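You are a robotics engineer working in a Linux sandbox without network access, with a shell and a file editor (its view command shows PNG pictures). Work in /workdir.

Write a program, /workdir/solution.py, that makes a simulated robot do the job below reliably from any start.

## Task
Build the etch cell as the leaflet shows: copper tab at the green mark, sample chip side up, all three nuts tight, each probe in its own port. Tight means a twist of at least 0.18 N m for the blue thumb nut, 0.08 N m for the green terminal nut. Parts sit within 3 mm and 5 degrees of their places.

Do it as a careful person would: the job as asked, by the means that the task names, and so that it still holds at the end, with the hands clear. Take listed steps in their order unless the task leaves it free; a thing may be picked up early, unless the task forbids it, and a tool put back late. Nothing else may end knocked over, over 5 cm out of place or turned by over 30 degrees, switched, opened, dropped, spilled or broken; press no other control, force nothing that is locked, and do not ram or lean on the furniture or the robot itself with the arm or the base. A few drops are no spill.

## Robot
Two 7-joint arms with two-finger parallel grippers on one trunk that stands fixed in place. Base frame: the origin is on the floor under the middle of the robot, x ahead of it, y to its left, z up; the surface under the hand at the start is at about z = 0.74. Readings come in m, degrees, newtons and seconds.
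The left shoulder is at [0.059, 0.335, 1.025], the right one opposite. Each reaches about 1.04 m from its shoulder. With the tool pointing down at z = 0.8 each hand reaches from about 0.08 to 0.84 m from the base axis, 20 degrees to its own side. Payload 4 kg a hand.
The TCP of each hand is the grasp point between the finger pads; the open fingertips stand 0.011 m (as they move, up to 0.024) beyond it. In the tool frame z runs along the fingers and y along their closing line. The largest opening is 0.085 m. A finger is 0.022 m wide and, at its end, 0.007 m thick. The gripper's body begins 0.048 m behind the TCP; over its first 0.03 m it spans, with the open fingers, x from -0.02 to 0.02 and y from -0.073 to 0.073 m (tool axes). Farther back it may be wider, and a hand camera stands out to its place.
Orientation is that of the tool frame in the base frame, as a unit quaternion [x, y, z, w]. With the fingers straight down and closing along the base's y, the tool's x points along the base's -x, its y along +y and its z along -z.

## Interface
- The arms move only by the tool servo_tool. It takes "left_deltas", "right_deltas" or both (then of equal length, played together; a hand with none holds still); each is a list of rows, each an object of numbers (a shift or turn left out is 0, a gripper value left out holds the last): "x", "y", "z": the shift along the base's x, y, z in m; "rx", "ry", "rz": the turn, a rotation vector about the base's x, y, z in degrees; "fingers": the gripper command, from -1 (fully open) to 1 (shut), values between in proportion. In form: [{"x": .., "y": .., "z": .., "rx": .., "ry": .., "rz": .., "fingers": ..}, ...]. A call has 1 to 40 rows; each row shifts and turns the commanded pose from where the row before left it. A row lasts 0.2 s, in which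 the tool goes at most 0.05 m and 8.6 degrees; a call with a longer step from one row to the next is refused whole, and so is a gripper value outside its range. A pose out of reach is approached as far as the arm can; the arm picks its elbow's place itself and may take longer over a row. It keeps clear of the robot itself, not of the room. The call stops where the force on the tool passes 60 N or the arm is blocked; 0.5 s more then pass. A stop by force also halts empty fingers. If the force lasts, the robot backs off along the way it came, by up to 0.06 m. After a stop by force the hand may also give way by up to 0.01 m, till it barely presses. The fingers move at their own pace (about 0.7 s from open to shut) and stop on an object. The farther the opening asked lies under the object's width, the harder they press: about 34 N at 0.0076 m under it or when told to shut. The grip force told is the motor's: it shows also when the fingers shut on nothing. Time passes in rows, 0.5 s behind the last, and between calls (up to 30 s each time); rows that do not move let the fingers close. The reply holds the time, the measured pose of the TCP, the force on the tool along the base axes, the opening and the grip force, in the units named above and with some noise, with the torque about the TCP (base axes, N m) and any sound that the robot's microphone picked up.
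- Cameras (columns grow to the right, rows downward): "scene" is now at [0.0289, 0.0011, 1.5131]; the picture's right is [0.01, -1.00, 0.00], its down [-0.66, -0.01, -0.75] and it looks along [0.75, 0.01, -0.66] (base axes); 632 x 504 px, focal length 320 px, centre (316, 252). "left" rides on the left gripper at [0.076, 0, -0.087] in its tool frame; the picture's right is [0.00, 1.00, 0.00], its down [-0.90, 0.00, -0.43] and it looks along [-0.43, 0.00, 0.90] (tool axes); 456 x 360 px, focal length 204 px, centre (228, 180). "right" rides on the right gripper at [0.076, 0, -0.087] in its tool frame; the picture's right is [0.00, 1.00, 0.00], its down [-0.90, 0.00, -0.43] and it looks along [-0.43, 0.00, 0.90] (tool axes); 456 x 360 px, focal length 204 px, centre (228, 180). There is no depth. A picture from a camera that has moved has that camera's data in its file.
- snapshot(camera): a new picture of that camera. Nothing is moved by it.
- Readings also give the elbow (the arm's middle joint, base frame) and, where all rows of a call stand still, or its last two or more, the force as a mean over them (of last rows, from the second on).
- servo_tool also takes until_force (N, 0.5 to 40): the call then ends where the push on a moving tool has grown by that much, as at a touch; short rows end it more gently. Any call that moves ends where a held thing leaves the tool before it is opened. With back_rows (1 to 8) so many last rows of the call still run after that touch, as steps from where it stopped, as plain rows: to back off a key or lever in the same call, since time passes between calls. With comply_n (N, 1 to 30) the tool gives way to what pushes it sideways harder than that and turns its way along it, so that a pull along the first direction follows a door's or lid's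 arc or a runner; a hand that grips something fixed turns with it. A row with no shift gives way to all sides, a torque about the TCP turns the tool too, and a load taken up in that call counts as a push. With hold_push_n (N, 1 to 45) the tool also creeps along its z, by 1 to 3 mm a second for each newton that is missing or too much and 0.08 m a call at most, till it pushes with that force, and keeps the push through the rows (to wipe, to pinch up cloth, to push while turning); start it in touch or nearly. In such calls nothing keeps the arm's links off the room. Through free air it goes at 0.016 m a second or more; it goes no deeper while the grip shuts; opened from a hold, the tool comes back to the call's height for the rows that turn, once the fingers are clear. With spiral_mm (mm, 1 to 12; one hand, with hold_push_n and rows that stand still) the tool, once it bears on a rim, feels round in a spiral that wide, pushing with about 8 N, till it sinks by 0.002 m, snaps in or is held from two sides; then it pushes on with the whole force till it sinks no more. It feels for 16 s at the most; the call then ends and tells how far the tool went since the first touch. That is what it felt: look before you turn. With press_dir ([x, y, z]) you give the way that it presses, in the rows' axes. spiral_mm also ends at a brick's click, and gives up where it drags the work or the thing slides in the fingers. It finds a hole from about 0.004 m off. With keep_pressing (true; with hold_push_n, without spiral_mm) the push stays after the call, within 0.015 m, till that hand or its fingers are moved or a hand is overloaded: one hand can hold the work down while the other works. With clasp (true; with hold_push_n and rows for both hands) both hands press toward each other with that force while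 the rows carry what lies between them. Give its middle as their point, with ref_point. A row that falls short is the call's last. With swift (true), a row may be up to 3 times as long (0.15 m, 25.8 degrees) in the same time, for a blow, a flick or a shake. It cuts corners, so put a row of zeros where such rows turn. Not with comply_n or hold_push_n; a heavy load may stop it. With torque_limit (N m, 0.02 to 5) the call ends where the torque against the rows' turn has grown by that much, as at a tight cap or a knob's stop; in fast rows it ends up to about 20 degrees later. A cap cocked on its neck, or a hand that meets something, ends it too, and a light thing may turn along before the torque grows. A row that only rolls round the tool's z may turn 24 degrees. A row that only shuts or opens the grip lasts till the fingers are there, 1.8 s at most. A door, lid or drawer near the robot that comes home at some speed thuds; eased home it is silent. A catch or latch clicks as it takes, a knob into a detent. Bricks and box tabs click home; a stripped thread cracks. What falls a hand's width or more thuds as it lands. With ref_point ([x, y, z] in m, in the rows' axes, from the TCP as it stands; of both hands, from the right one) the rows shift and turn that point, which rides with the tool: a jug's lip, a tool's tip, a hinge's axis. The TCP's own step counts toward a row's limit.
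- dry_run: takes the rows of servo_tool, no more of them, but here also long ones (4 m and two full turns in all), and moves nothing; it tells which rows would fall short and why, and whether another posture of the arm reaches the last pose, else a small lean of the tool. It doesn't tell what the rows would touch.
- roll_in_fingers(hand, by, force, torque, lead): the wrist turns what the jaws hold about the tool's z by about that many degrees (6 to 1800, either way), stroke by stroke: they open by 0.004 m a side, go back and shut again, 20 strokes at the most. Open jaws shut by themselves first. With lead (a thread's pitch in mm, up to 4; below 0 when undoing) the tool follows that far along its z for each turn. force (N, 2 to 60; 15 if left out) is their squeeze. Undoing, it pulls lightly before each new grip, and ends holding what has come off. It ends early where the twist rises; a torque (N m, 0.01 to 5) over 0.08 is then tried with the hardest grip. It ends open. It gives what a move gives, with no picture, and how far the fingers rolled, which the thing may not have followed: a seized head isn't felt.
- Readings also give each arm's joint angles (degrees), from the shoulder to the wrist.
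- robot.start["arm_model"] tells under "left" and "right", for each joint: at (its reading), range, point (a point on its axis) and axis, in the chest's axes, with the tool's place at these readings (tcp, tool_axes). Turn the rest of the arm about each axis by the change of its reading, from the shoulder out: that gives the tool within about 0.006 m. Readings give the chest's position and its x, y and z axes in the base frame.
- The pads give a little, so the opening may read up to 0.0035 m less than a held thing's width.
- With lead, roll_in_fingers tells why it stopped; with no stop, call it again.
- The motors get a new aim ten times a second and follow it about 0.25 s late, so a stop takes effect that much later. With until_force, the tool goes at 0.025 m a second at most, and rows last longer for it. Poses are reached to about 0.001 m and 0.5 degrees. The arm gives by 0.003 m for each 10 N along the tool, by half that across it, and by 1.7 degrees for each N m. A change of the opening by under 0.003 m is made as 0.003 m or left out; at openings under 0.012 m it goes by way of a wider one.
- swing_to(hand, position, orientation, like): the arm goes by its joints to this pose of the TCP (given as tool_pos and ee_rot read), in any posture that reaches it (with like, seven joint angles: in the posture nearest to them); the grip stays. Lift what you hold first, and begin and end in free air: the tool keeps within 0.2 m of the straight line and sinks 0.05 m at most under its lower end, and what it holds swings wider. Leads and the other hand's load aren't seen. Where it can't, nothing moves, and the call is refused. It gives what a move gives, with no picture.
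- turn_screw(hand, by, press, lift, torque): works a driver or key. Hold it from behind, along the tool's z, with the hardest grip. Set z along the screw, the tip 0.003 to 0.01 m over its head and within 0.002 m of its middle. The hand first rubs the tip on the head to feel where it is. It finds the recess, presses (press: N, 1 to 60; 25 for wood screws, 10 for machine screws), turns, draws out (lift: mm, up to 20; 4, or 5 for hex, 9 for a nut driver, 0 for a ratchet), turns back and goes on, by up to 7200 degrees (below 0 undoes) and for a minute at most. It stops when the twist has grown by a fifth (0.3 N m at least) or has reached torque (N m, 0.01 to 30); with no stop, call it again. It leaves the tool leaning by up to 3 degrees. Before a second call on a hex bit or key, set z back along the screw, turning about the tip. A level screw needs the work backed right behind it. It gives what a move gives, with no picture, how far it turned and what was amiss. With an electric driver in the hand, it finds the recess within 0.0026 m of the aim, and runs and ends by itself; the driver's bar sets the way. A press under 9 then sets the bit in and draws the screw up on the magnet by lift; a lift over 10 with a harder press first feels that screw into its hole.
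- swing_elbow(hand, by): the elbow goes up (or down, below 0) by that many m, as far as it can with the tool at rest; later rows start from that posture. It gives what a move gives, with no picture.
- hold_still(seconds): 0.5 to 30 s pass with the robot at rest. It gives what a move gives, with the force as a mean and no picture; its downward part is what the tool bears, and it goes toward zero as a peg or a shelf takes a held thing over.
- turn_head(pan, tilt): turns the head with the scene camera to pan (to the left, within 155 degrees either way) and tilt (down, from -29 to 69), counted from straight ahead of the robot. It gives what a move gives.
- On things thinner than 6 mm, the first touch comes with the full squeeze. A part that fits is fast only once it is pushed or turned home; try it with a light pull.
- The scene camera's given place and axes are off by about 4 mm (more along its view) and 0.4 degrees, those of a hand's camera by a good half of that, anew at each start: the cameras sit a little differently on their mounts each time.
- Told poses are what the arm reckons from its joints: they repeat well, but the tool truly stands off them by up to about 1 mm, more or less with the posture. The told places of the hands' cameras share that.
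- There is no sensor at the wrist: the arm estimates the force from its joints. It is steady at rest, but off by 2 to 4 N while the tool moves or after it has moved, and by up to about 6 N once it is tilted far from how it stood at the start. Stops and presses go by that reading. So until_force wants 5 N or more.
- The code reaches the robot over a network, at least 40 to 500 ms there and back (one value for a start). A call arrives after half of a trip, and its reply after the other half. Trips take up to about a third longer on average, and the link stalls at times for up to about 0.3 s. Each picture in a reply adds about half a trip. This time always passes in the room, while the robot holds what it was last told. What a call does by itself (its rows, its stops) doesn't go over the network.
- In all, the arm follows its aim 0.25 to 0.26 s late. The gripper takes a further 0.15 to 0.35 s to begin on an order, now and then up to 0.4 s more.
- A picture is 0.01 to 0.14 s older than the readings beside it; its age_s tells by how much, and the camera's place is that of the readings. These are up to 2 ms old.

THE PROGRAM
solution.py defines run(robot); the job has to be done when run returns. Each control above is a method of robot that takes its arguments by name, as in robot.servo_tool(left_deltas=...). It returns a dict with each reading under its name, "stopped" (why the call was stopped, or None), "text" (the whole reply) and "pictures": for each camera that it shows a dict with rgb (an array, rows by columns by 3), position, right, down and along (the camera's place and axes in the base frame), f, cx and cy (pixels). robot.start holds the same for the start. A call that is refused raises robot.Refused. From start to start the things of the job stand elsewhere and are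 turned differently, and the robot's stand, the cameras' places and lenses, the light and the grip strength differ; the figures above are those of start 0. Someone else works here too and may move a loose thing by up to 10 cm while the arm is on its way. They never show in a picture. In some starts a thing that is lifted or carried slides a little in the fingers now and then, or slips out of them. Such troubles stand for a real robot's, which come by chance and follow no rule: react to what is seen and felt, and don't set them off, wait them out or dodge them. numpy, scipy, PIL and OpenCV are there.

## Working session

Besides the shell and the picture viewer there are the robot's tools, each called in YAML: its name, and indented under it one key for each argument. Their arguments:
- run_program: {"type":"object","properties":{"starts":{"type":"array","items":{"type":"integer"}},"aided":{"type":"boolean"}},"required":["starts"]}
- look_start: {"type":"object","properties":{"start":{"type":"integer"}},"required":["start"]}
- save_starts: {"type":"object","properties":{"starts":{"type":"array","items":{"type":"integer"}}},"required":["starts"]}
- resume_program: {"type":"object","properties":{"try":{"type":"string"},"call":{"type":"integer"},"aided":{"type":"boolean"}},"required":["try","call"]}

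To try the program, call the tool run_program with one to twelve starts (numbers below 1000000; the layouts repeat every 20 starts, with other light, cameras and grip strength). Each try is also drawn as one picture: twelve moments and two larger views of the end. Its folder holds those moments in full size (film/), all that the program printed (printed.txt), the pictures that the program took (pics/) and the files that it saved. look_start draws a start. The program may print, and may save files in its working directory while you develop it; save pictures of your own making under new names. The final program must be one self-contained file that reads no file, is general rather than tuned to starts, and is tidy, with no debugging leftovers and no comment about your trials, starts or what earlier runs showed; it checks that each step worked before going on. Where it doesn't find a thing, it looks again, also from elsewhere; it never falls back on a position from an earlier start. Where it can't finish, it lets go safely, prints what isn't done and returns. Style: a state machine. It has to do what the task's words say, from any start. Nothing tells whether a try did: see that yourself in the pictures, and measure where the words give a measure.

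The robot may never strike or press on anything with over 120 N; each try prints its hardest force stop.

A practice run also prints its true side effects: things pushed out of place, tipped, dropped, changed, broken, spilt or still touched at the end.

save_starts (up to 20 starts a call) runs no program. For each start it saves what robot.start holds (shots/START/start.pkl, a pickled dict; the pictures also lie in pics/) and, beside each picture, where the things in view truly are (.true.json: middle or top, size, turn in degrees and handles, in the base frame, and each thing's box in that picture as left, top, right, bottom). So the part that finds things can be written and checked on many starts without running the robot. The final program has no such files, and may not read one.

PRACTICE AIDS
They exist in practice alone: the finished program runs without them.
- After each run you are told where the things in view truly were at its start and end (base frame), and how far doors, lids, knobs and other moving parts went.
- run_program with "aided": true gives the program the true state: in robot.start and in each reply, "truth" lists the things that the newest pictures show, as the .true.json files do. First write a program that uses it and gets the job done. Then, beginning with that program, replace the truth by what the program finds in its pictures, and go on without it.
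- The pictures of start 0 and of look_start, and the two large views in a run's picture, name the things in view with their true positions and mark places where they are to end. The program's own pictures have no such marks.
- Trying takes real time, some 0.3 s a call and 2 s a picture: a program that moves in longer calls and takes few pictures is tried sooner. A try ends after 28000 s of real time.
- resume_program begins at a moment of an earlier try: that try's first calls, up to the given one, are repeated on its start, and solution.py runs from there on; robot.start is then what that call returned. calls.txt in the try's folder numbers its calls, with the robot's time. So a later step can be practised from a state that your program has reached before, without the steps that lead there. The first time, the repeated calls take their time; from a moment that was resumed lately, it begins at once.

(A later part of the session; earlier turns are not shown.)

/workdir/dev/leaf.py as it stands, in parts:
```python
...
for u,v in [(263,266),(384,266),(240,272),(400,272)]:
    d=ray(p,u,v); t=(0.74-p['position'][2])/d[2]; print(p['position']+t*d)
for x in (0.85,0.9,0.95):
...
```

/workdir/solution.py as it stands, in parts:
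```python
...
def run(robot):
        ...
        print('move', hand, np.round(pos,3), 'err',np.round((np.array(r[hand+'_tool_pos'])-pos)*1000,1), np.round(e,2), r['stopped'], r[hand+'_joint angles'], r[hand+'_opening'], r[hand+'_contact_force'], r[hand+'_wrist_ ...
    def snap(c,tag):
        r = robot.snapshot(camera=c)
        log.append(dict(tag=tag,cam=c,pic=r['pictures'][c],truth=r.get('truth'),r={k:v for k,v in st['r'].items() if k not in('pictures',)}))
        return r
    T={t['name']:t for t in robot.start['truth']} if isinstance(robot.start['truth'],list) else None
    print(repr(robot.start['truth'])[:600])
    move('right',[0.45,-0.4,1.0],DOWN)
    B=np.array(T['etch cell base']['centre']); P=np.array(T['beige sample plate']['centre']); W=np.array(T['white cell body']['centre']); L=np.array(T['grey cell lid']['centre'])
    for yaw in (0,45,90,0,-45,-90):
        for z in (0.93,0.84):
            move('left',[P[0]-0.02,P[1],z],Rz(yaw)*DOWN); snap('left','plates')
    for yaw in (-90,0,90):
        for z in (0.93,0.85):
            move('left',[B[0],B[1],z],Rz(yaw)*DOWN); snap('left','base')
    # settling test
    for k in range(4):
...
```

```bash
cd /workdir; head -58 runs/004_start2/printed.txt | cut -c1-210
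```

```text
[{'name': 'etch cell base', 'centre': [0.676, -0.035, 0.779], 'size': [0.23, 0.15, 0.078], 'yaw': -85.0, 'tilt': 0, 'foot_top_z': [0.74, 0.818]}, {'name': 'copper contact plate', 'centre': [0.564, 0.269, 0.765]
move right [ 0.45 -0.4   1.  ] err [-0.8  0.   0.1] [ 0.23 -0.11  0.  ] None [-59.9, 42.6, -88.3, 96.8, 42.7, 83.7, 146.5] 0.0852 [-1.0, 0.2, 1.7] [-0.13, -0.28, -0.12]
move left [0.645 0.269 0.93 ] err [ 0.7 -0.3  0. ] [-0.11  0.34 -0.11] None [-7.5, 46.8, -29.5, 62.5, 21.6, 75.9, 160.9] 0.0852 [-2.1, -0.8, -0.8] [0.15, -0.32, 0.15]
move left [0.645 0.269 0.84 ] err [-0.8 -0.5  0.6] [ 0.23 -0.46  0.  ] None [-7.6, 51.4, -27.8, 71.1, 24.5, 62.8, 157.8] 0.0852 [-0.8, 1.0, 0.9] [-0.11, -0.01, 0.09]
move left [0.645 0.269 0.93 ] err [-0.5 -0.3  0.3] [-0.17 -0.19  0.03] None [-3.3, 44.6, -19.3, 63.8, 13.9, 73.6, 120.4] 0.0852 [-1.9, 1.6, 0.3] [-0.2, -0.25, 0.02]
move left [0.645 0.269 0.84 ] err [ 0.7  0.1 -0.7] [-0.04  0.11 -0.08] None [-3.3, 50.2, -18.3, 70.3, 15.8, 62.0, 118.8] 0.0852 [-0.4, 1.9, -0.9] [-0.21, -0.04, 0.02]
move left [0.645 0.269 0.93 ] err [-0.1  0.2  0.1] [0.   0.16 0.16] None [2.4, 43.6, -7.1, 63.5, 5.1, 73.3, 80.8] 0.0852 [-0.8, 0.4, -1.0] [-0.04, -0.1, -0.06]
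move left [0.645 0.269 0.84 ] err [0.6 0.1 0.6] [0.   0.16 0.16] None [2.3, 48.9, -7.0, 70.6, 6.1, 61.0, 80.0] 0.0852 [-0.1, 1.4, 0.4] [-0.17, 0.0, -0.02]
move left [0.645 0.269 0.93 ] err [-1.1  0.7 -0.6] [-0.23 -0.11 -0.34] None [-8.3, 46.6, -30.7, 63.6, 22.4, 75.2, 160.5] 0.0852 [0.9, 0.4, 0.1] [-0.06, 0.11, -0.1]
move left [0.645 0.269 0.84 ] err [-0.3 -0.9 -0.4] [ 0.34  0.23 -0.11] None [-7.0, 51.8, -27.1, 70.1, 23.9, 63.7, 158.3] 0.0852 [-0.5, -0.7, 0.2] [0.06, 0.04, 0.04]
move left [0.645 0.269 0.93 ] err [ 0.2  0.8 -6.8] [-0.36  0.03  3.78] None [-18.4, 81.2, -113.5, 63.1, 92.4, 114.7, 175.1] 0.0852 [-0.1, 0.0, 0.3] [0.02, 0.01, -0.02]
move left [0.645 0.269 0.84 ] err [-0.5  2.  45.6] [-0.17  0.19  2.44] None [-19.0, 85.8, -114.3, 66.5, 95.7, 114.0, 175.3] 0.0852 [-0.4, 0.3, -0.7] [-0.04, -0.06, -0.04]
move left [0.645 0.269 0.93 ] err [ -0.4   1.9 -44.3] [-0.08  0.25 47.44] None [-19.0, 85.8, -114.3, 66.5, 95.7, 114.0, 175.3] 0.0852 [-0.3, 0.3, -0.6] [-0.03, -0.05, -0.04]
move left [0.645 0.269 0.84 ] err [-0.4  1.9 45.6] [-0.08  0.25 47.44] None [-19.0, 85.8, -114.3, 66.5, 95.7, 113.9, 175.3] 0.0852 [-0.3, 0.3, -0.6] [-0.06, -0.05, -0.02]
move left [ 0.676 -0.035  0.93 ] err [-32.2 295.8 -43.7] [-0.08  0.25 46.46] None [-19.3, 82.7, -108.3, 66.3, 90.3, 109.6, 175.3] 0.0852 [0.3, 0.1, -1.5] [-0.03, 0.04, -0.1]
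move left [ 0.676 -0.035  0.85 ] err [-32.4 294.2  35.9] [-0.    0.33 45.95] None [-19.1, 82.7, -108.2, 66.2, 90.2, 109.6, 175.7] 0.0852 [0.5, 0.0, -1.3] [0.0, 0.06, -0.03]
move left [ 0.676 -0.035  0.93 ] err [-3.4 13.1 -2.9] [ 0.   -0.46 -1.83] None [30.3, 74.2, -83.4, 1.2, 83.4, 105.2, 150.4] 0.0852 [0.3, -0.2, -0.8] [0.04, 0.05, -0.04]
move left [ 0.676 -0.035  0.85 ] err [0.9 1.1 1.1] [ 0.11 -0.34  0.23] None [25.0, 79.5, -83.5, 15.0, 81.3, 98.3, 139.8] 0.0852 [-0.9, 0.1, 0.0] [0.04, -0.14, 0.0]
move left [ 0.676 -0.035  0.93 ] err [ -3.    0.4 -23.3] [  0.16  -0.65 -24.59] None [31.4, 76.0, -96.2, 1.2, 96.3, 103.6, 82.1] 0.0852 [0.3, 1.2, -0.6] [-0.11, 0.0, 0.0]
move left [ 0.676 -0.035  0.85 ] err [-0.6 -0.8 -1. ] [-0.08  0.08  0.16] None [25.6, 81.0, -95.8, 14.0, 93.4, 100.2, 50.1] 0.0852 [-0.4, 0.9, -0.6] [-0.1, 0.03, -0.03]
move left [ 0.676 -0.035  0.85 ] err [0.5 0.9 0.6] [-0.08  0.08  0.  ] None [25.5, 80.9, -95.8, 13.9, 93.3, 100.3, 50.4] 0.0852 [-0.7, -0.2, 0.0] [0.02, -0.04, -0.06]
move left [ 0.676 -0.035  0.85 ] err [-0.4  0.  -0.6] [-0.16  0.    0.  ] None [25.4, 81.0, -95.8, 14.5, 93.3, 100.2, 50.0] 0.0852 [0.3, 0.9, -0.4] [-0.07, 0.12, -0.08]
move left [ 0.676 -0.035  0.85 ] err [ 0.6 -0.4  0.7] [-0.08  0.08  0.  ] None [25.9, 80.8, -95.7, 13.3, 93.3, 100.2, 50.7] 0.0852 [0.5, 1.4, -0.3] [-0.12, 0.16, -0.05]
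move left [ 0.676 -0.035  0.85 ] err [-0.1  1.4 -0.7] [-0.16  0.    0.  ] None [25.0, 81.0, -95.8, 15.2, 93.2, 100.2, 49.6] 0.0852 [-0.4, 0.2, -0.6] [0.06, 0.06, -0.07]
zero [0.6755, -0.0341, 0.8495] [0.707, -0.707, 0.0, 0.001]
zero [0.6755, -0.0341, 0.8495] [0.707, -0.707, 0.0, 0.001]
zero [0.6755, -0.0341, 0.8495] [0.707, -0.707, 0.0, 0.001]
x+.3 [0.6755, -0.0341, 0.8495] [0.707, -0.707, 0.0, 0.001]
x+.3 [0.6761, -0.0346, 0.8505] [-0.707, 0.707, -0.003, 0.002]
x+.3 [0.6769, -0.0346, 0.8496] [-0.706, 0.708, -0.003, 0.002]
x+.3 [0.677, -0.0347, 0.85] [-0.707, 0.707, -0.003, 0.002]
x+.3 [0.677, -0.0347, 0.8499] [-0.707, 0.707, -0.003, 0.002]
x+.3 [0.677, -0.0347, 0.8499] [-0.707, 0.707, -0.003, 0.002]
x-.3 [0.677, -0.0348, 0.8499] [-0.707, 0.707, -0.003, 0.002]
x-.3 [0.677, -0.0347, 0.8499] [-0.707, 0.707, -0.003, 0.002]
x-.3 [0.677, -0.0347, 0.8499] [-0.707, 0.707, -0.003, 0.002]
x-.3 [0.676, -0.0345, 0.8501] [-0.707, 0.707, -0.003, 0.002]
move left [ 0.576 -0.035  0.85 ] err [0.3 0.2 0.1] [-0.11 -0.46 -0.11] None [12.2, 81.7, -98.0, 56.9, 87.7, 100.9, 110.2] 0.0852 [0.9, 0.4, -1.6] [0.0, 0.16, -0.09]
move left [0.586 0.025 0.8  ] err [-0.8  0.1  0.5] [-0.19  0.33  0.17] None [3.8, 83.1, -79.2, 107.9, 128.0, 95.2, 66.4] 0.0852 [-2.2, -0.1, -0.9] [-0.05, -0.37, 0.09]
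move left [0.505 0.269 0.8  ] err [-0.1  0.3 -0.2] [ 0.04  0.08 -0.11] None [-30.2, 81.8, -76.7, 145.0, 136.3, 96.3, 62.5] 0.0852 [-1.8, 1.2, -1.0] [-0.05, -0.34, 0.06]
move left [0.42 0.3  0.8 ] err [-0.2 -0.7 -0.3] [ 0.11 -0.23  0.11] None [-40.8, 64.7, -80.7, 120.1, 71.8, 70.2, 106.0] 0.0852 [-0.9, 1.0, -1.6] [-0.06, -0.11, -0.06]
f -1 0.0852 0.0 76.3
f -0.6 0.0684 0.1 78.3
f -0.3 0.0552 0.0 80.4
f 0 0.0424 0.0 82.6
f 0.3 0.0304 0.0 84.5
f 0.5 0.0212 0.0 86.5
f 0.7 0.0132 0.0 88.3
f 1 0.0 16.7 90.4
move left [0.45 0.35 1.  ] err [-0.3 -0.3  0.1] [ 0.   -0.23 -0.11] None [-51.7, 51.8, -99.8, 97.9, 51.0, 92.6, 129.6] 0.0848 [1.6, 1.3, -0.7] [-0.19, 0.32, -0.05]
move right [ 0.645 -0.295  0.93 ] err [ 0.3  0.5 -1.4] [0.   0.34 0.  ] None [-22.2, 59.4, -69.3, 62.7, 53.5, 88.2, 145.9] 0.0852 [1.2, 0.1, -0.2] [-0.09, 0.11, -0.12]
move right [ 0.645 -0.295  0.86 ] err [-0.3 -0.4  1.4] [ 0.   -0.23  0.  ] None [-23.3, 63.1, -66.4, 69.2, 56.2, 79.8, 142.9] 0.0852 [-0.8, 0.9, 2.3] [-0.15, -0.14, -0.12]
move right [ 0.645 -0.295  0.93 ] err [ 0.2 -0.2 -8.8] [ 0.15 -0.06 -5.59] None [-21.9, 79.6, -109.6, 63.9, 88.8, 111.9, 175.4] 0.0852 [-1.2, 1.0, 0.7] [-0.22, -0.26, -0.12]
move right [ 0.645 -0.295  0.86 ] err [-1.1  0.3 49.3] [ 0.15 -0.06 -4.76] None [-20.4, 84.9, -118.0, 65.7, 97.2, 117.4, 175.4] 0.0852 [-2.5, 0.0, 2.1] [-0.07, -0.45, -0.12]
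move right [ 0.645 -0.295  0.93 ] err [ -0.9   0.1 -20.4] [  0.17  -0.   -49.76] None [-21.7, 82.4, -112.9, 65.6, 92.5, 113.7, 175.3] 0.0852 [-2.4, 0.3, 1.5] [-0.04, -0.41, -0.05]
move right [ 0.645 -0.295  0.86 ] err [-1.   0.3 49.4] [  0.17  -0.   -49.76] None [-21.6, 82.5, -112.9, 65.6, 92.5, 113.7, 175.3] 0.0852 [-2.4, 0.3, 1.4] [-0.06, -0.43, -0.07]
move right [ 0.645 -0.295  0.93 ] err [-0.9 -0.2  0.3] [-0.46 -0.11  0.11] None [-23.7, 69.9, -92.2, 63.2, 73.2, 100.9, 138.6] 0.0852 [-1.4, 0.6, -0.4] [-0.22, -0.21, -0.14]
move right [ 0.645 -0.295  0.86 ] err [ 0.6  0.4 -0.3] [0.23 0.34 0.34] None [-25.1, 75.8, -90.0, 68.3, 76.4, 95.3, 136.4] 0.0852 [-2.3, -0.3, -0.2] [0.02, -0.29, -0.12]
```

```bash
cd /workdir; cat > dev/lib.py <<'E'
import pickle, numpy as np, cv2
from PIL import Image, ImageDraw
def load(run): return pickle.load(open(f'/workdir/runs/{run}/log.pkl','rb'))
def sheet(ims,cols,out,sc=1,rot=False,labels=None):
    L=[]
    for i,a in enumerate(ims):
        a=np.clip(a,0,255).astype(np.uint8)
        if a.ndim==2: a=np.dstack([a]*3)
        if rot: a=a[::-1,::-1]
        im=Image.fromarray(np.ascontiguousarray(a))
        if sc!=1: im=im.resize((int(im.width*sc),int(im.height*sc)),Image.BICUBIC)
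        ImageDraw.Draw(im).text((3,3),str(labels[i] if labels else i),fill=(255,0,0))
        L.append(im)
    w=max(i.width for i in L);h=max(i.height for i in L)
    W=Image.new('RGB',(w*cols,h*((len(L)+cols-1)//cols)))
    for i,im in enumerate(L): W.paste(im,((i%cols)*w,(i//cols)*h))
    W.save(out)
E
cd dev; python3 -c "
from lib import *
L=load('004_start7')
print([(i,l['tag']) for i,l in enumerate(L)])
s=[l['pic']['rgb'] for l in L if l['tag'].endswith('low')]+[L[17]['pic']['rgb']]
sheet(s,2,'../pics/m.png',1.9,True)
"
```

```text
[(0, 'plates'), (1, 'plates'), (2, 'plates'), (3, 'plates'), (4, 'plates'), (5, 'plates'), (6, 'plates'), (7, 'plates'), (8, 'plates'), (9, 'plates'), (10, 'plates'), (11, 'plates'), (12, 'base'), (13, 'base'), (14, 'base'), (15, 'base'), (16, 'base'), (17, 'base'), (18, 'base_low'), (19, 'plates_low'), (20, 'fingers'), (21, 'fingers'), (22, 'fingers'), (23, 'fingers'), (24, 'fingers'), (25, 'fingers'), (26, 'fingers'), (27, 'fingers'), (28, 'body'), (29, 'body'), (30, 'body'), (31, 'body'), (32, 'body'), (33, 'body'), (34, 'body'), (35, 'body'), (36, 'body'), (37, 'body'), (38, 'body'), (39, 'body'), (40, 'lid_low'), (41, 'nut_low'), (42, 'probe_low'), (43, 'scene')]
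```

View /workdir/pics/m.png

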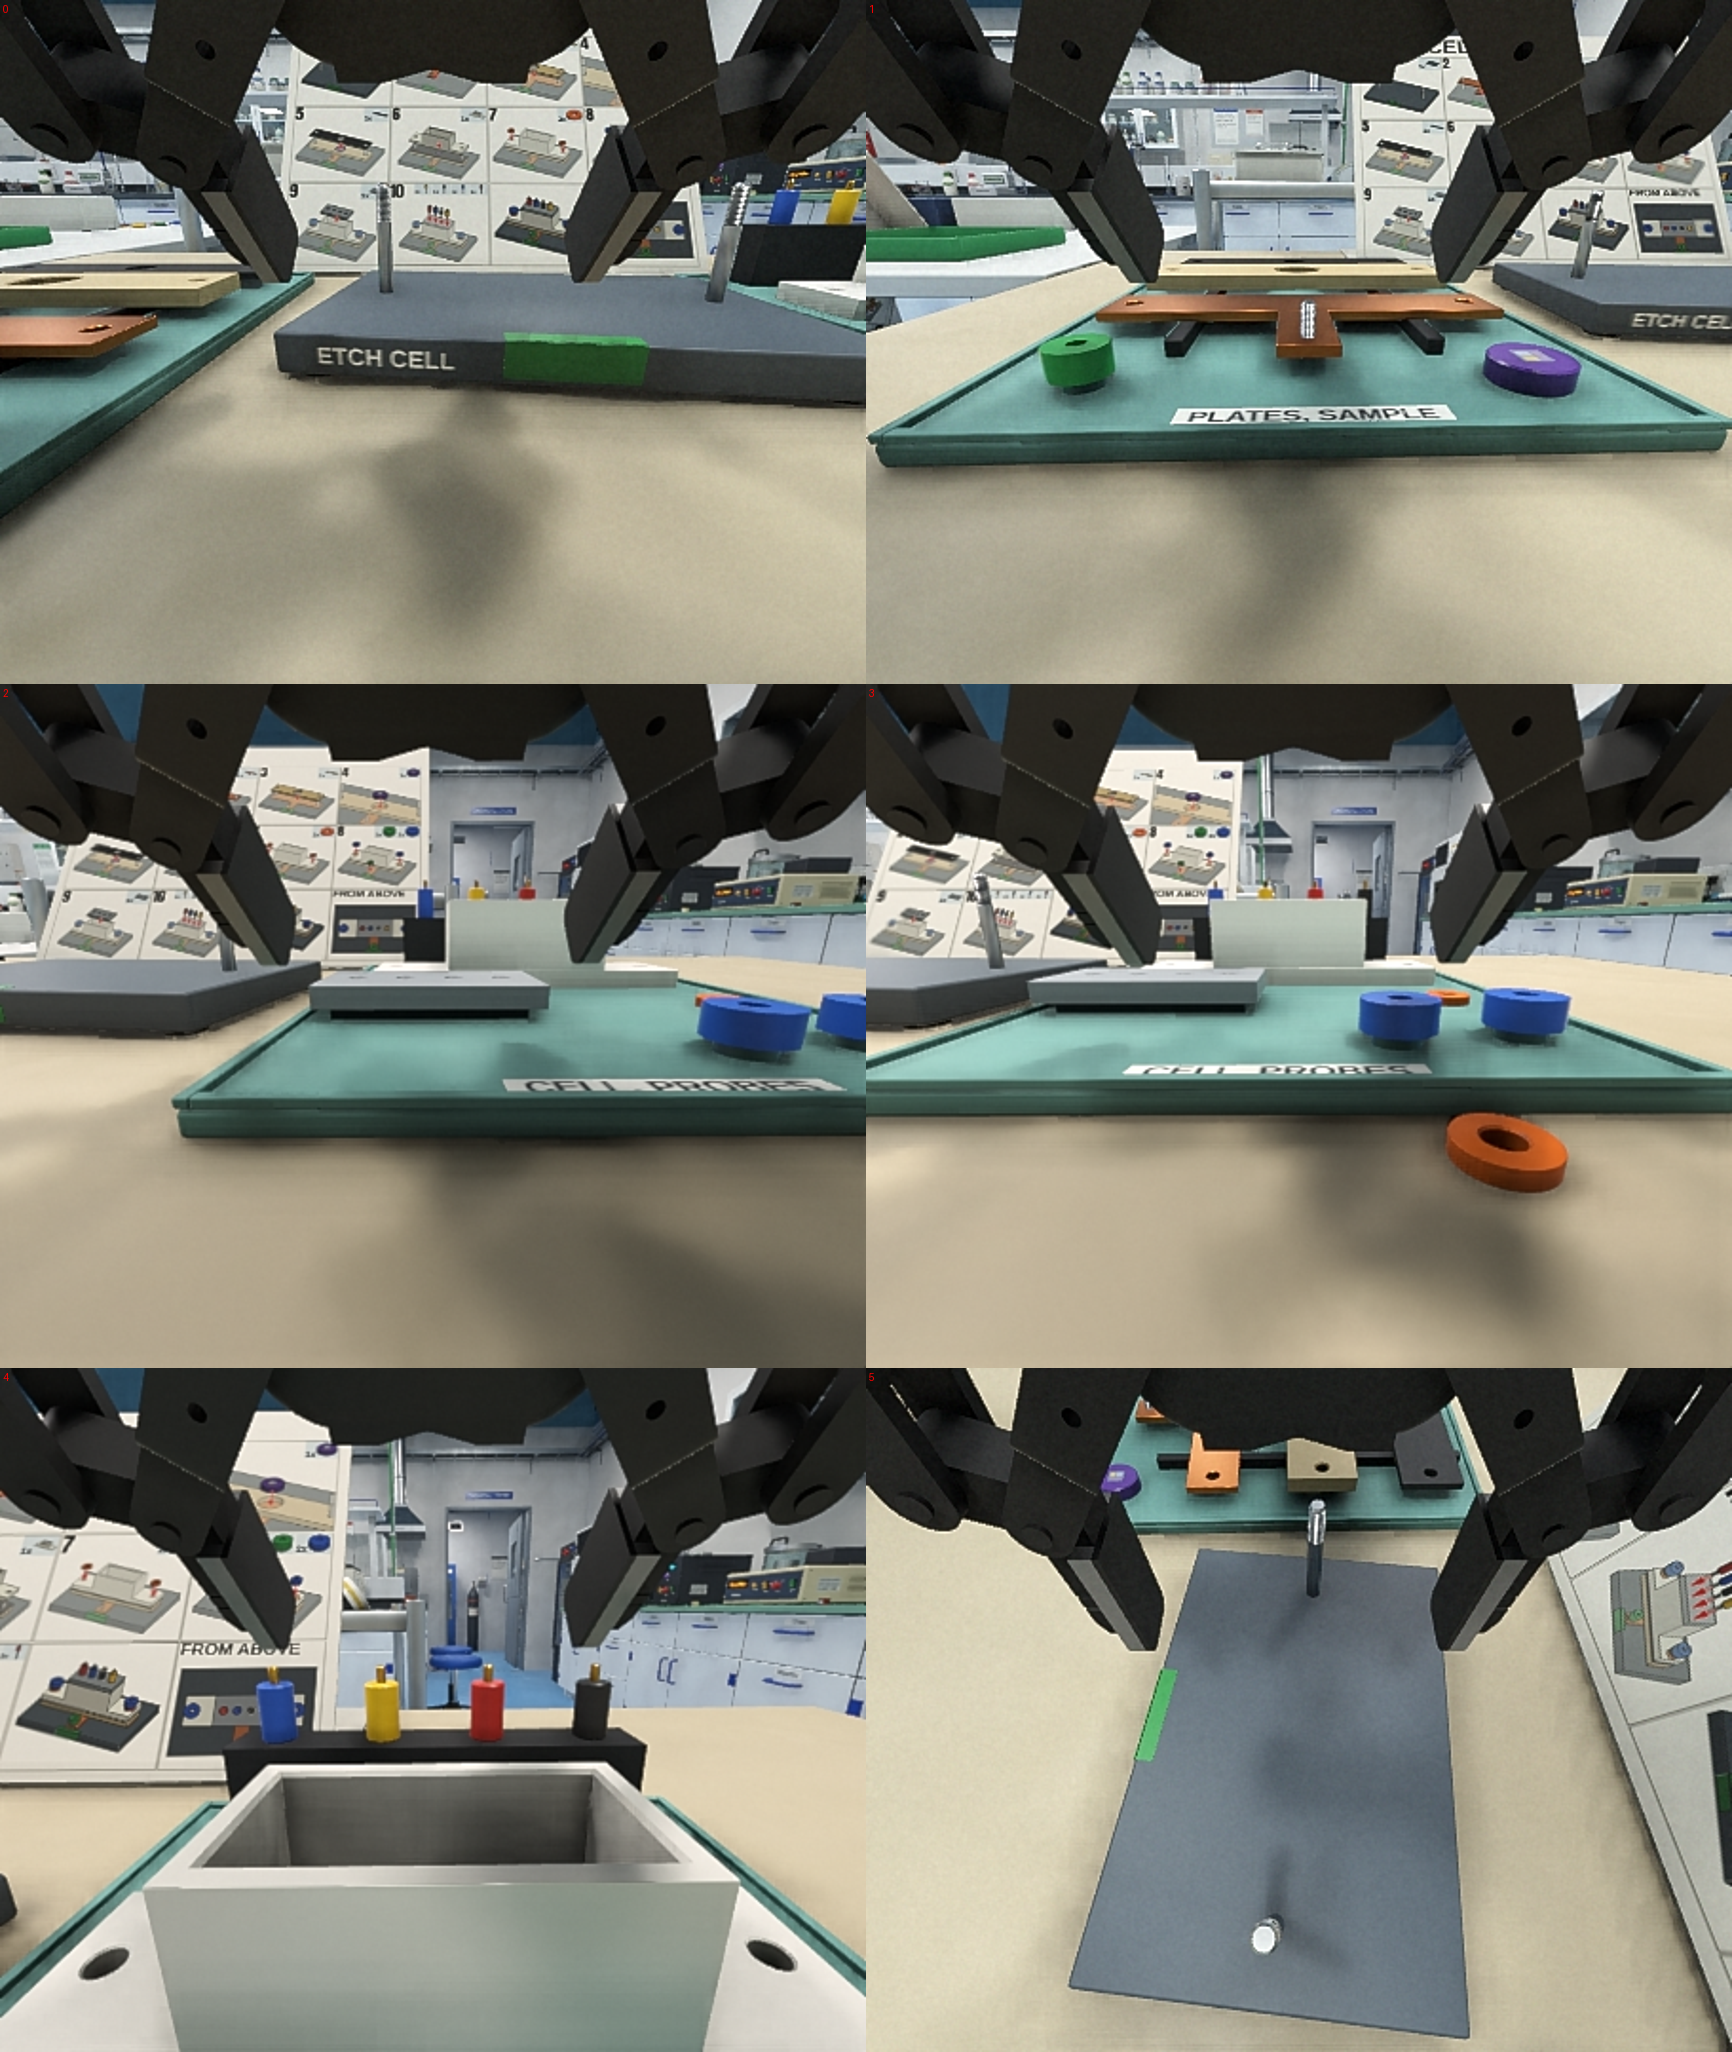

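```bash
cd /workdir/dev; cat > meas.py <<'E'
from lib import *
from scipy.spatial.transform import Rotation as Rot
from scipy.optimize import least_squares
from scipy.ndimage import map_coordinates
class V:
    def __init__(s,pic):
        s.img=pic['rgb'].astype(np.float32); s.f=pic['f']; s.c=np.array([pic['cx']-.5,pic['cy']-.5])
        s.R0=Rot.from_matrix(np.array([pic['right'],pic['down'],pic['along']]).T).as_matrix(); s.p0=np.array(pic['position'],float)
    def pose(s,m):
        return s.R0@Rot.from_rotvec(m[3:6]).as_matrix(), s.p0+s.R0@m[:3]
    def proj(s,P,m):
        R,p=s.pose(m); q=(P-p)@R
        f=s.f*(1+(m[6] if len(m)>6 else 0))
        return q[:,:2]/q[:,2:]*f+s.c
def samp(img,uv):
    sh=uv.shape[:-1]; u=uv.reshape(-1,2)
    return np.stack([map_coordinates(img[...,c],[u[:,1],u[:,0]],order=1,mode='nearest') for c in range(3)],-1).reshape(sh+(3,))
def rect(a,b,z,step=0.004,cx=0,cy=0):
    P=[];T=[]
    for s in(-1,1):
        for x in np.linspace(-a/2+.002,a/2-.002,max(2,int(round(a/step)))): P.append([cx+x,cy+s*b/2,z]);T.append([1,0,0])
        for y in np.linspace(-b/2+.002,b/2-.002,max(2,int(round(b/step)))): P.append([cx+s*a/2,cy+y,z]);T.append([0,1,0])
    return np.array(P),np.array(T,float)
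def edges(v,P,T,m,L):
    uv=v.proj(P,m); t=v.proj(P+T*1e-4,m)-uv; t/=np.linalg.norm(t,axis=1)[:,None]; n=np.c_[-t[:,1],t[:,0]]
    s=np.arange(-L-1,L+1.01,.25)
    pr=sum(samp(v.img,uv[:,None]+n[:,None]*s[None,:,None]+t[:,None]*k) for k in(-1,0,1))/3
    g=np.linalg.norm(pr[:,6:]-pr[:,:-6],axis=2); s=s[3:-3]
    i=np.argmax(g[:,1:-1],1)+1; k=np.arange(len(i))
    a,b,c=g[k,i-1],g[k,i],g[k,i+1]
    off=s[i]+.25*np.clip(.5*(a-c)/np.minimum(a-2*b+c,-1e-6),-1,1)
    ok=(b>12)&(i>1)&(i<len(s)-2)&(uv[:,0]>5)&(uv[:,0]<450)&(uv[:,1]>5)&(uv[:,1]<300)&~((uv[:,1]>200)&(abs(uv[:,0]-228)>65))
    return uv+n*off[:,None],n,ok
def ortho(v,m,c,yaw,z,a,b,res):
    xs=np.arange(-a/2,a/2,res)+res/2; ys=-(np.arange(-b/2,b/2,res)+res/2)
    X,Y=np.meshgrid(xs,ys); Q=np.c_[X.ravel(),Y.ravel(),0*X.ravel()]
    P=Rot.from_euler('z',yaw,degrees=True).apply(Q)+[c[0],c[1],z]
    uv=v.proj(P,m).reshape(X.shape+(2,)).astype(np.float32)
    return cv2.remap(v.img,uv[...,0],uv[...,1],cv2.INTER_CUBIC)
def ba(L,objs,show=False):
    # objs: list of (name, view idx list, a,b,z)
    vs=[V(l['pic']) for l in L]
    x=[0]*7
    for nm,idx,a,b,z in objs:
        t=[t for t in L[idx[0]]['truth']+L[idx[1]]['truth']+L[idx[2]]['truth'] if t['name']==nm][0]
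        x+=[t['centre'][0],t['centre'][1],np.radians(t['yaw']),z,1,1]
    x=np.array(x,float); x0=x.copy()
    def world(o,P):
        return Rot.from_euler('z',o[2]).apply(P*[o[4],o[5],1])+[o[0],o[1],o[3]]
    for Lp in(6,4,3,2,2):
        obs=[]
        for j,(nm,idx,a,b,z) in enumerate(objs):
            o=x[7+6*j:13+6*j]; P,T=rect(a,b,0)
            for i in idx:
                W=world(o,P); TW=Rot.from_euler('z',o[2]).apply(T)
                N=Rot.from_euler('z',o[2]).apply(np.sign(P)*(1-T)*[1,1,0])
                e,n,ok=edges(vs[i],W,TW,x[:7],Lp)
                ok&=((vs[i].p0-W)*N).sum(1)<0
                obs.append((j,i,P[ok],e[ok],n[ok]))
        def res(x,sep=False):
            r=[((vs[i].proj(world(x[7+6*j:13+6*j],P),x[:7])-e)*n).sum(1) for j,i,P,e,n in obs]
            if sep: return r
            return np.concatenate(r+[[x[6]*1e4]])
        x=least_squares(res,x,loss='cauchy',f_scale=.3,x_scale=1e-3).x
    print('mount mm',np.round(x[:3]*1e3,2),'deg',np.round(np.degrees(x[3:6]),3),'f',x[6])
    print('per view med abs',[round(float(np.median(abs(r))),2) if len(r) else None for r in res(x,True)])
    for j,(nm,idx,a,b,z) in enumerate(objs):
        o=x[7+6*j:13+6*j]; print(nm,'xy',np.round(o[:2],4),'true',x0[7+6*j:9+6*j],'yaw',np.degrees(o[2]).round(2),'z',o[3].round(4),'dims',(a*o[4]).round(4),(b*o[5]).round(4))
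    return x,vs
if __name__=='__main__':
  out={}
  for run in('004_start2','004_start7'):
    L=load(run)
    xl,vs=ba(L,[('beige sample plate',list(range(12)),.196,.048,.766),('etch cell base',list(range(14,18)),.23,.15,.758)])
    xr,vs=ba(L,[('grey cell lid',list(range(28,40)),.1,.052,.764),('white cell body',list(range(28,40)),.1,.052,.803)])
    out[run]=(xl,xr)
  pickle.dump(out,open('cal.pkl','wb'))
E
time python3 meas.py
```

```text
mount mm [ 1.41  2.19 -6.03] deg [-0.135  0.103  0.14 ] f 3.563409309427229e-06
per view med abs [0.15, 0.14, 0.07, 0.04, 0.11, 0.1, 0.15, 0.14, 0.1, 0.12, 0.1, 0.11, 0.09, 0.35, 0.09, 0.14]
beige sample plate xy [0.6645 0.2695] true [0.665 0.269] yaw -90.1 z 0.7704 dims 0.1965 0.0479
etch cell base xy [ 0.6757 -0.0356] true [ 0.676 -0.035] yaw -85.13 z 0.7649 dims 0.2303 0.15
mount mm [ 2.9   1.9  -1.15] deg [ 0.188 -1.933  4.033] f -1.540237738583885e-08
per view med abs [0.06, 0.14, 0.08, 0.06, 0.03, 0.04, 0.11, 0.1, 0.05, 0.06, 0.06, 0.08, 0.09, 0.15, 0.04, 0.12, 0.06, 0.06, 0.12, 0.09, 0.18, 0.12, 0.1, 0.3]
grey cell lid xy [ 0.6021 -0.2283] true [ 0.595 -0.233] yaw -94.7 z 0.7647 dims 0.0998 0.0519
white cell body xy [ 0.6473 -0.2942] true [ 0.685 -0.295] yaw -94.52 z 0.8044 dims 0.0994 0.1303
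mount mm [-17.83   4.28  -4.05] deg [ -0.163   5.727 -12.611] f 1.8720357908658632e-06
per view med abs [None, None, None, None, None, None, None, None, 0.01, None, None, None, 0.11, 0.09, 0.12, 0.15]
beige sample plate xy [23.1553  3.3559] true [0.673 0.306] yaw -77.77 z 0.7771 dims 0.0352 -45.0875
etch cell base xy [0.6576 0.0254] true [0.658 0.025] yaw -82.04 z 0.7653 dims 0.2303 0.15
mount mm [ 2.76  3.2  -7.03] deg [ 0.005 -1.233  2.878] f 7.559647716535187e-07
per view med abs [0.11, 0.13, 0.05, 0.05, 0.04, 0.05, 0.07, 0.25, 0.08, 0.06, 0.12, 0.12, 1.61, 0.34, 0.04, 0.12, 0.24, 0.78, 1.46, 0.83, 0.19, 0.0, 0.02, 0.07]
grey cell lid xy [ 0.597  -0.1805] true [ 0.595 -0.183] yaw -92.71 z 0.7706 dims 0.1005 0.0523
white cell body xy [ 0.7237 -2.8227] true [ 0.685 -0.245] yaw 0.17 z 0.8116 dims -0.0001 5.851
real	0m48.975s
user	1m35.147s
sys	0m0.476s
```

```bash
cd /workdir/dev; python3 - <<'E'
import re
s=open('meas.py').read()
s=s.replace("return np.concatenate(r+[[x[6]*1e4]])","return np.concatenate(r+[[x[6]*1e4],x[:3]/.01,x[3:6]/.01,[(x[10]-x0[10])*1e4],(x[11::6]-1)*300,(x[12::6]-1)*300])")
s=s.replace("for Lp in(6,4,3,2,2):","for Lp in(7,5,4,3,2,2):")
s=s.replace("loss='cauchy',f_scale=.3,x_scale=1e-3","loss='soft_l1',f_scale=.2,x_scale=1e-3,max_nfev=15")
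s=s.replace("t=[t for t in L[idx[0]]['truth']+L[idx[1]]['truth']+L[idx[2]]['truth'] if t['name']==nm][0]","t=[t for t in L[-1]['truth']+L[idx[1]]['truth']+L[idx[2]]['truth'] if t['name']==nm][0]")
s=s.replace(".23,.15,.758",".23,.15,.760")
open('meas.py','w').write(s)
E
export OMP_NUM_THREADS=1; time python3 meas.py
```

```text
mount mm [ 1.23  0.38 -1.77] deg [-0.108  0.155  0.071] f 3.960593106375708e-06
per view med abs [0.15, 0.13, 0.06, 0.05, 0.12, 0.08, 0.14, 0.15, 0.11, 0.15, 0.1, 0.13, 0.1, 0.33, 0.11, 0.15]
beige sample plate xy [0.6644 0.2695] true [0.665 0.269] yaw -90.02 z 0.766 dims 0.1963 0.0479
etch cell base xy [ 0.6758 -0.0356] true [ 0.676 -0.035] yaw -85.05 z 0.7604 dims 0.2302 0.15
mount mm [-2.8   1.55 -0.73] deg [ 0.173 -0.042  0.044] f -6.083739913195824e-07
per view med abs [0.06, 0.12, 0.09, 0.07, 0.04, 0.05, 0.11, 0.13, 0.05, 0.08, 0.09, 0.08, 0.1, 0.24, 0.06, 0.13, 0.08, 0.06, 0.13, 0.22, 0.14, 0.09, 0.09, 0.33]
grey cell lid xy [ 0.5971 -0.2318] true [ 0.595 -0.233] yaw -90.29 z 0.764 dims 0.0999 0.052
white cell body xy [ 0.6868 -0.2942] true [ 0.685 -0.295] yaw -90.13 z 0.8034 dims 0.0999 0.052
mount mm [-0.38  0.09  0.22] deg [-0.102 -0.108 -0.05 ] f 3.0014504971270654e-06
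per view med abs [0.09, 0.12, 0.08, 0.06, 0.11, 0.09, 0.2, 0.17, 0.07, 0.05, 0.06, 0.05, 0.17, 0.14, 0.14, 0.18]
beige sample plate xy [0.6722 0.3062] true [0.673 0.306] yaw -88.16 z 0.766 dims 0.196 0.048
etch cell base xy [0.6576 0.0255] true [0.658 0.025] yaw -95.89 z 0.7599 dims 0.23 0.15
mount mm [-1.08  0.52 -0.39] deg [0.064 0.06  0.008] f 2.1331080468057004e-06
per view med abs [0.12, 0.17, 0.05, 0.07, 0.06, 0.08, 0.09, 0.2, 0.06, 0.08, 0.1, 0.1, 0.28, 0.15, 0.05, 0.12, 0.07, 0.09, 0.13, 0.3, 0.05, 0.07, 0.13, 0.28]
grey cell lid xy [ 0.5937 -0.1833] true [ 0.595 -0.183] yaw -89.57 z 0.764 dims 0.1002 0.0521
white cell body xy [ 0.6842 -0.2447] true [ 0.685 -0.245] yaw -89.56 z 0.8039 dims 0.0999 0.052
real	0m4.465s
user	0m3.926s
sys	0m0.401s
```

```bash
cd /workdir/dev; cat > geo.py <<'E'
from meas import *
cal=pickle.load(open('cal.pkl','rb'))
L=load('004_start7'); xl,xr=cal['004_start7']; vs=[V(l['pic']) for l in L]
def circ(idx,m,c,z,r,fitz=False,Lp=(4,2,1.5),name='',o=None):
    x=np.array([c[0],c[1],z,r]); a=np.linspace(0,2*np.pi,32,endpoint=False); U=np.c_[np.cos(a),np.sin(a),0*a]; T=np.c_[-np.sin(a),np.cos(a),0*a]
    for l in Lp:
        obs=[(i,)+edges(vs[i],x[:3]+U*x[3],T,m,l) for i in idx]
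        f=lambda x:np.concatenate([((vs[i].proj(x[:3]+U*x[3],m)-e)*n).sum(1)[ok] for i,e,n,ok in obs]+[[(x[2]-z)*(30 if fitz else 1e5)]])
        s=least_squares(f,x,loss='cauchy',f_scale=.25,x_scale=1e-3); x=s.x
    loc=Rot.from_euler('z',-o[2]).apply([x[0]-o[0],x[1]-o[1],0])[:2]
    print(name,'local mm',np.round(loc*1e3,2),'z',x[2].round(4),'diam',(x[3]*2e3).round(2),'n',len(s.fun),'med',np.median(abs(s.fun)).round(2))
    return x
def W(o,x,y): return Rot.from_euler('z',o[2]).apply([x,y,0])[:2]+o[:2]
if __name__=='__main__':
    be=xl[7:13]; ba_=xl[13:19]; li=xr[7:13]; bo=xr[13:19]; ml=xl[:7]; mr=xr[:7]
    ims=[ortho(vs[1],ml,(0.572,0.303),-88.16,0.760,.22,.11,.00025),ortho(vs[6],ml,(0.751,0.308),-88.16,0.761,.22,.11,.00025),
     ortho(vs[17],ml,ba_[:2],np.degrees(ba_[2]),0.760,.22,.11,.00025),ortho(vs[17],ml,ba_[:2],np.degrees(ba_[2]),0.818,.22,.11,.00025),
     ortho(vs[39],mr,bo[:2],np.degrees(bo[2]),0.758,.22,.11,.00025),ortho(vs[39],mr,bo[:2],np.degrees(bo[2]),0.803,.22,.11,.00025),
     ortho(vs[29],mr,li[:2],np.degrees(li[2]),0.764,.22,.11,.00025),ortho(vs[5],ml,be[:2],np.degrees(be[2]),0.766,.22,.11,.00025)]
    for im in ims:
        im[20::40,::4]=(255,0,0); im[::4,::40]=(255,0,0); im[220,::2]=(255,255,0); im[::2,440]=(255,255,0)
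    sheet(ims,2,'../pics/m.png')
    for x,r in((-.083,.005),(.083,.005),(0,.016)): circ(range(8),ml,W(be,x,0),.766,r,name='beige',o=be)
    for x in(-.033,-.011,.011,.033): circ(range(28,40),mr,W(li,x,0),.764,.004,name='lid',o=li)
    for x in(-.083,.083): circ(range(28,40),mr,W(bo,x,0),.758,.005,True,name='body',o=bo)
E
python3 geo.py
```

```text
beige local mm [-8.572e+01 -8.000e-02] z 0.766 diam 9.5 n 257 med 0.17
beige local mm [85.86 -0.33] z 0.766 diam 9.31 n 229 med 0.16
beige local mm [ 0.12 -0.42] z 0.766 diam 31.23 n 257 med 0.21
lid local mm [-33.81  -0.04] z 0.764 diam 6.36 n 337 med 0.23
lid local mm [-11.93  -0.17] z 0.764 diam 7.34 n 380 med 0.27
lid local mm [11.81 -0.04] z 0.764 diam 6.31 n 376 med 0.25
lid local mm [34.33 -0.15] z 0.764 diam 6.43 n 382 med 0.22
body local mm [-8.638e+01  4.000e-02] z 0.7599 diam 8.94 n 345 med 0.13
body local mm [86.24  0.2 ] z 0.7598 diam 8.94 n 325 med 0.1
```

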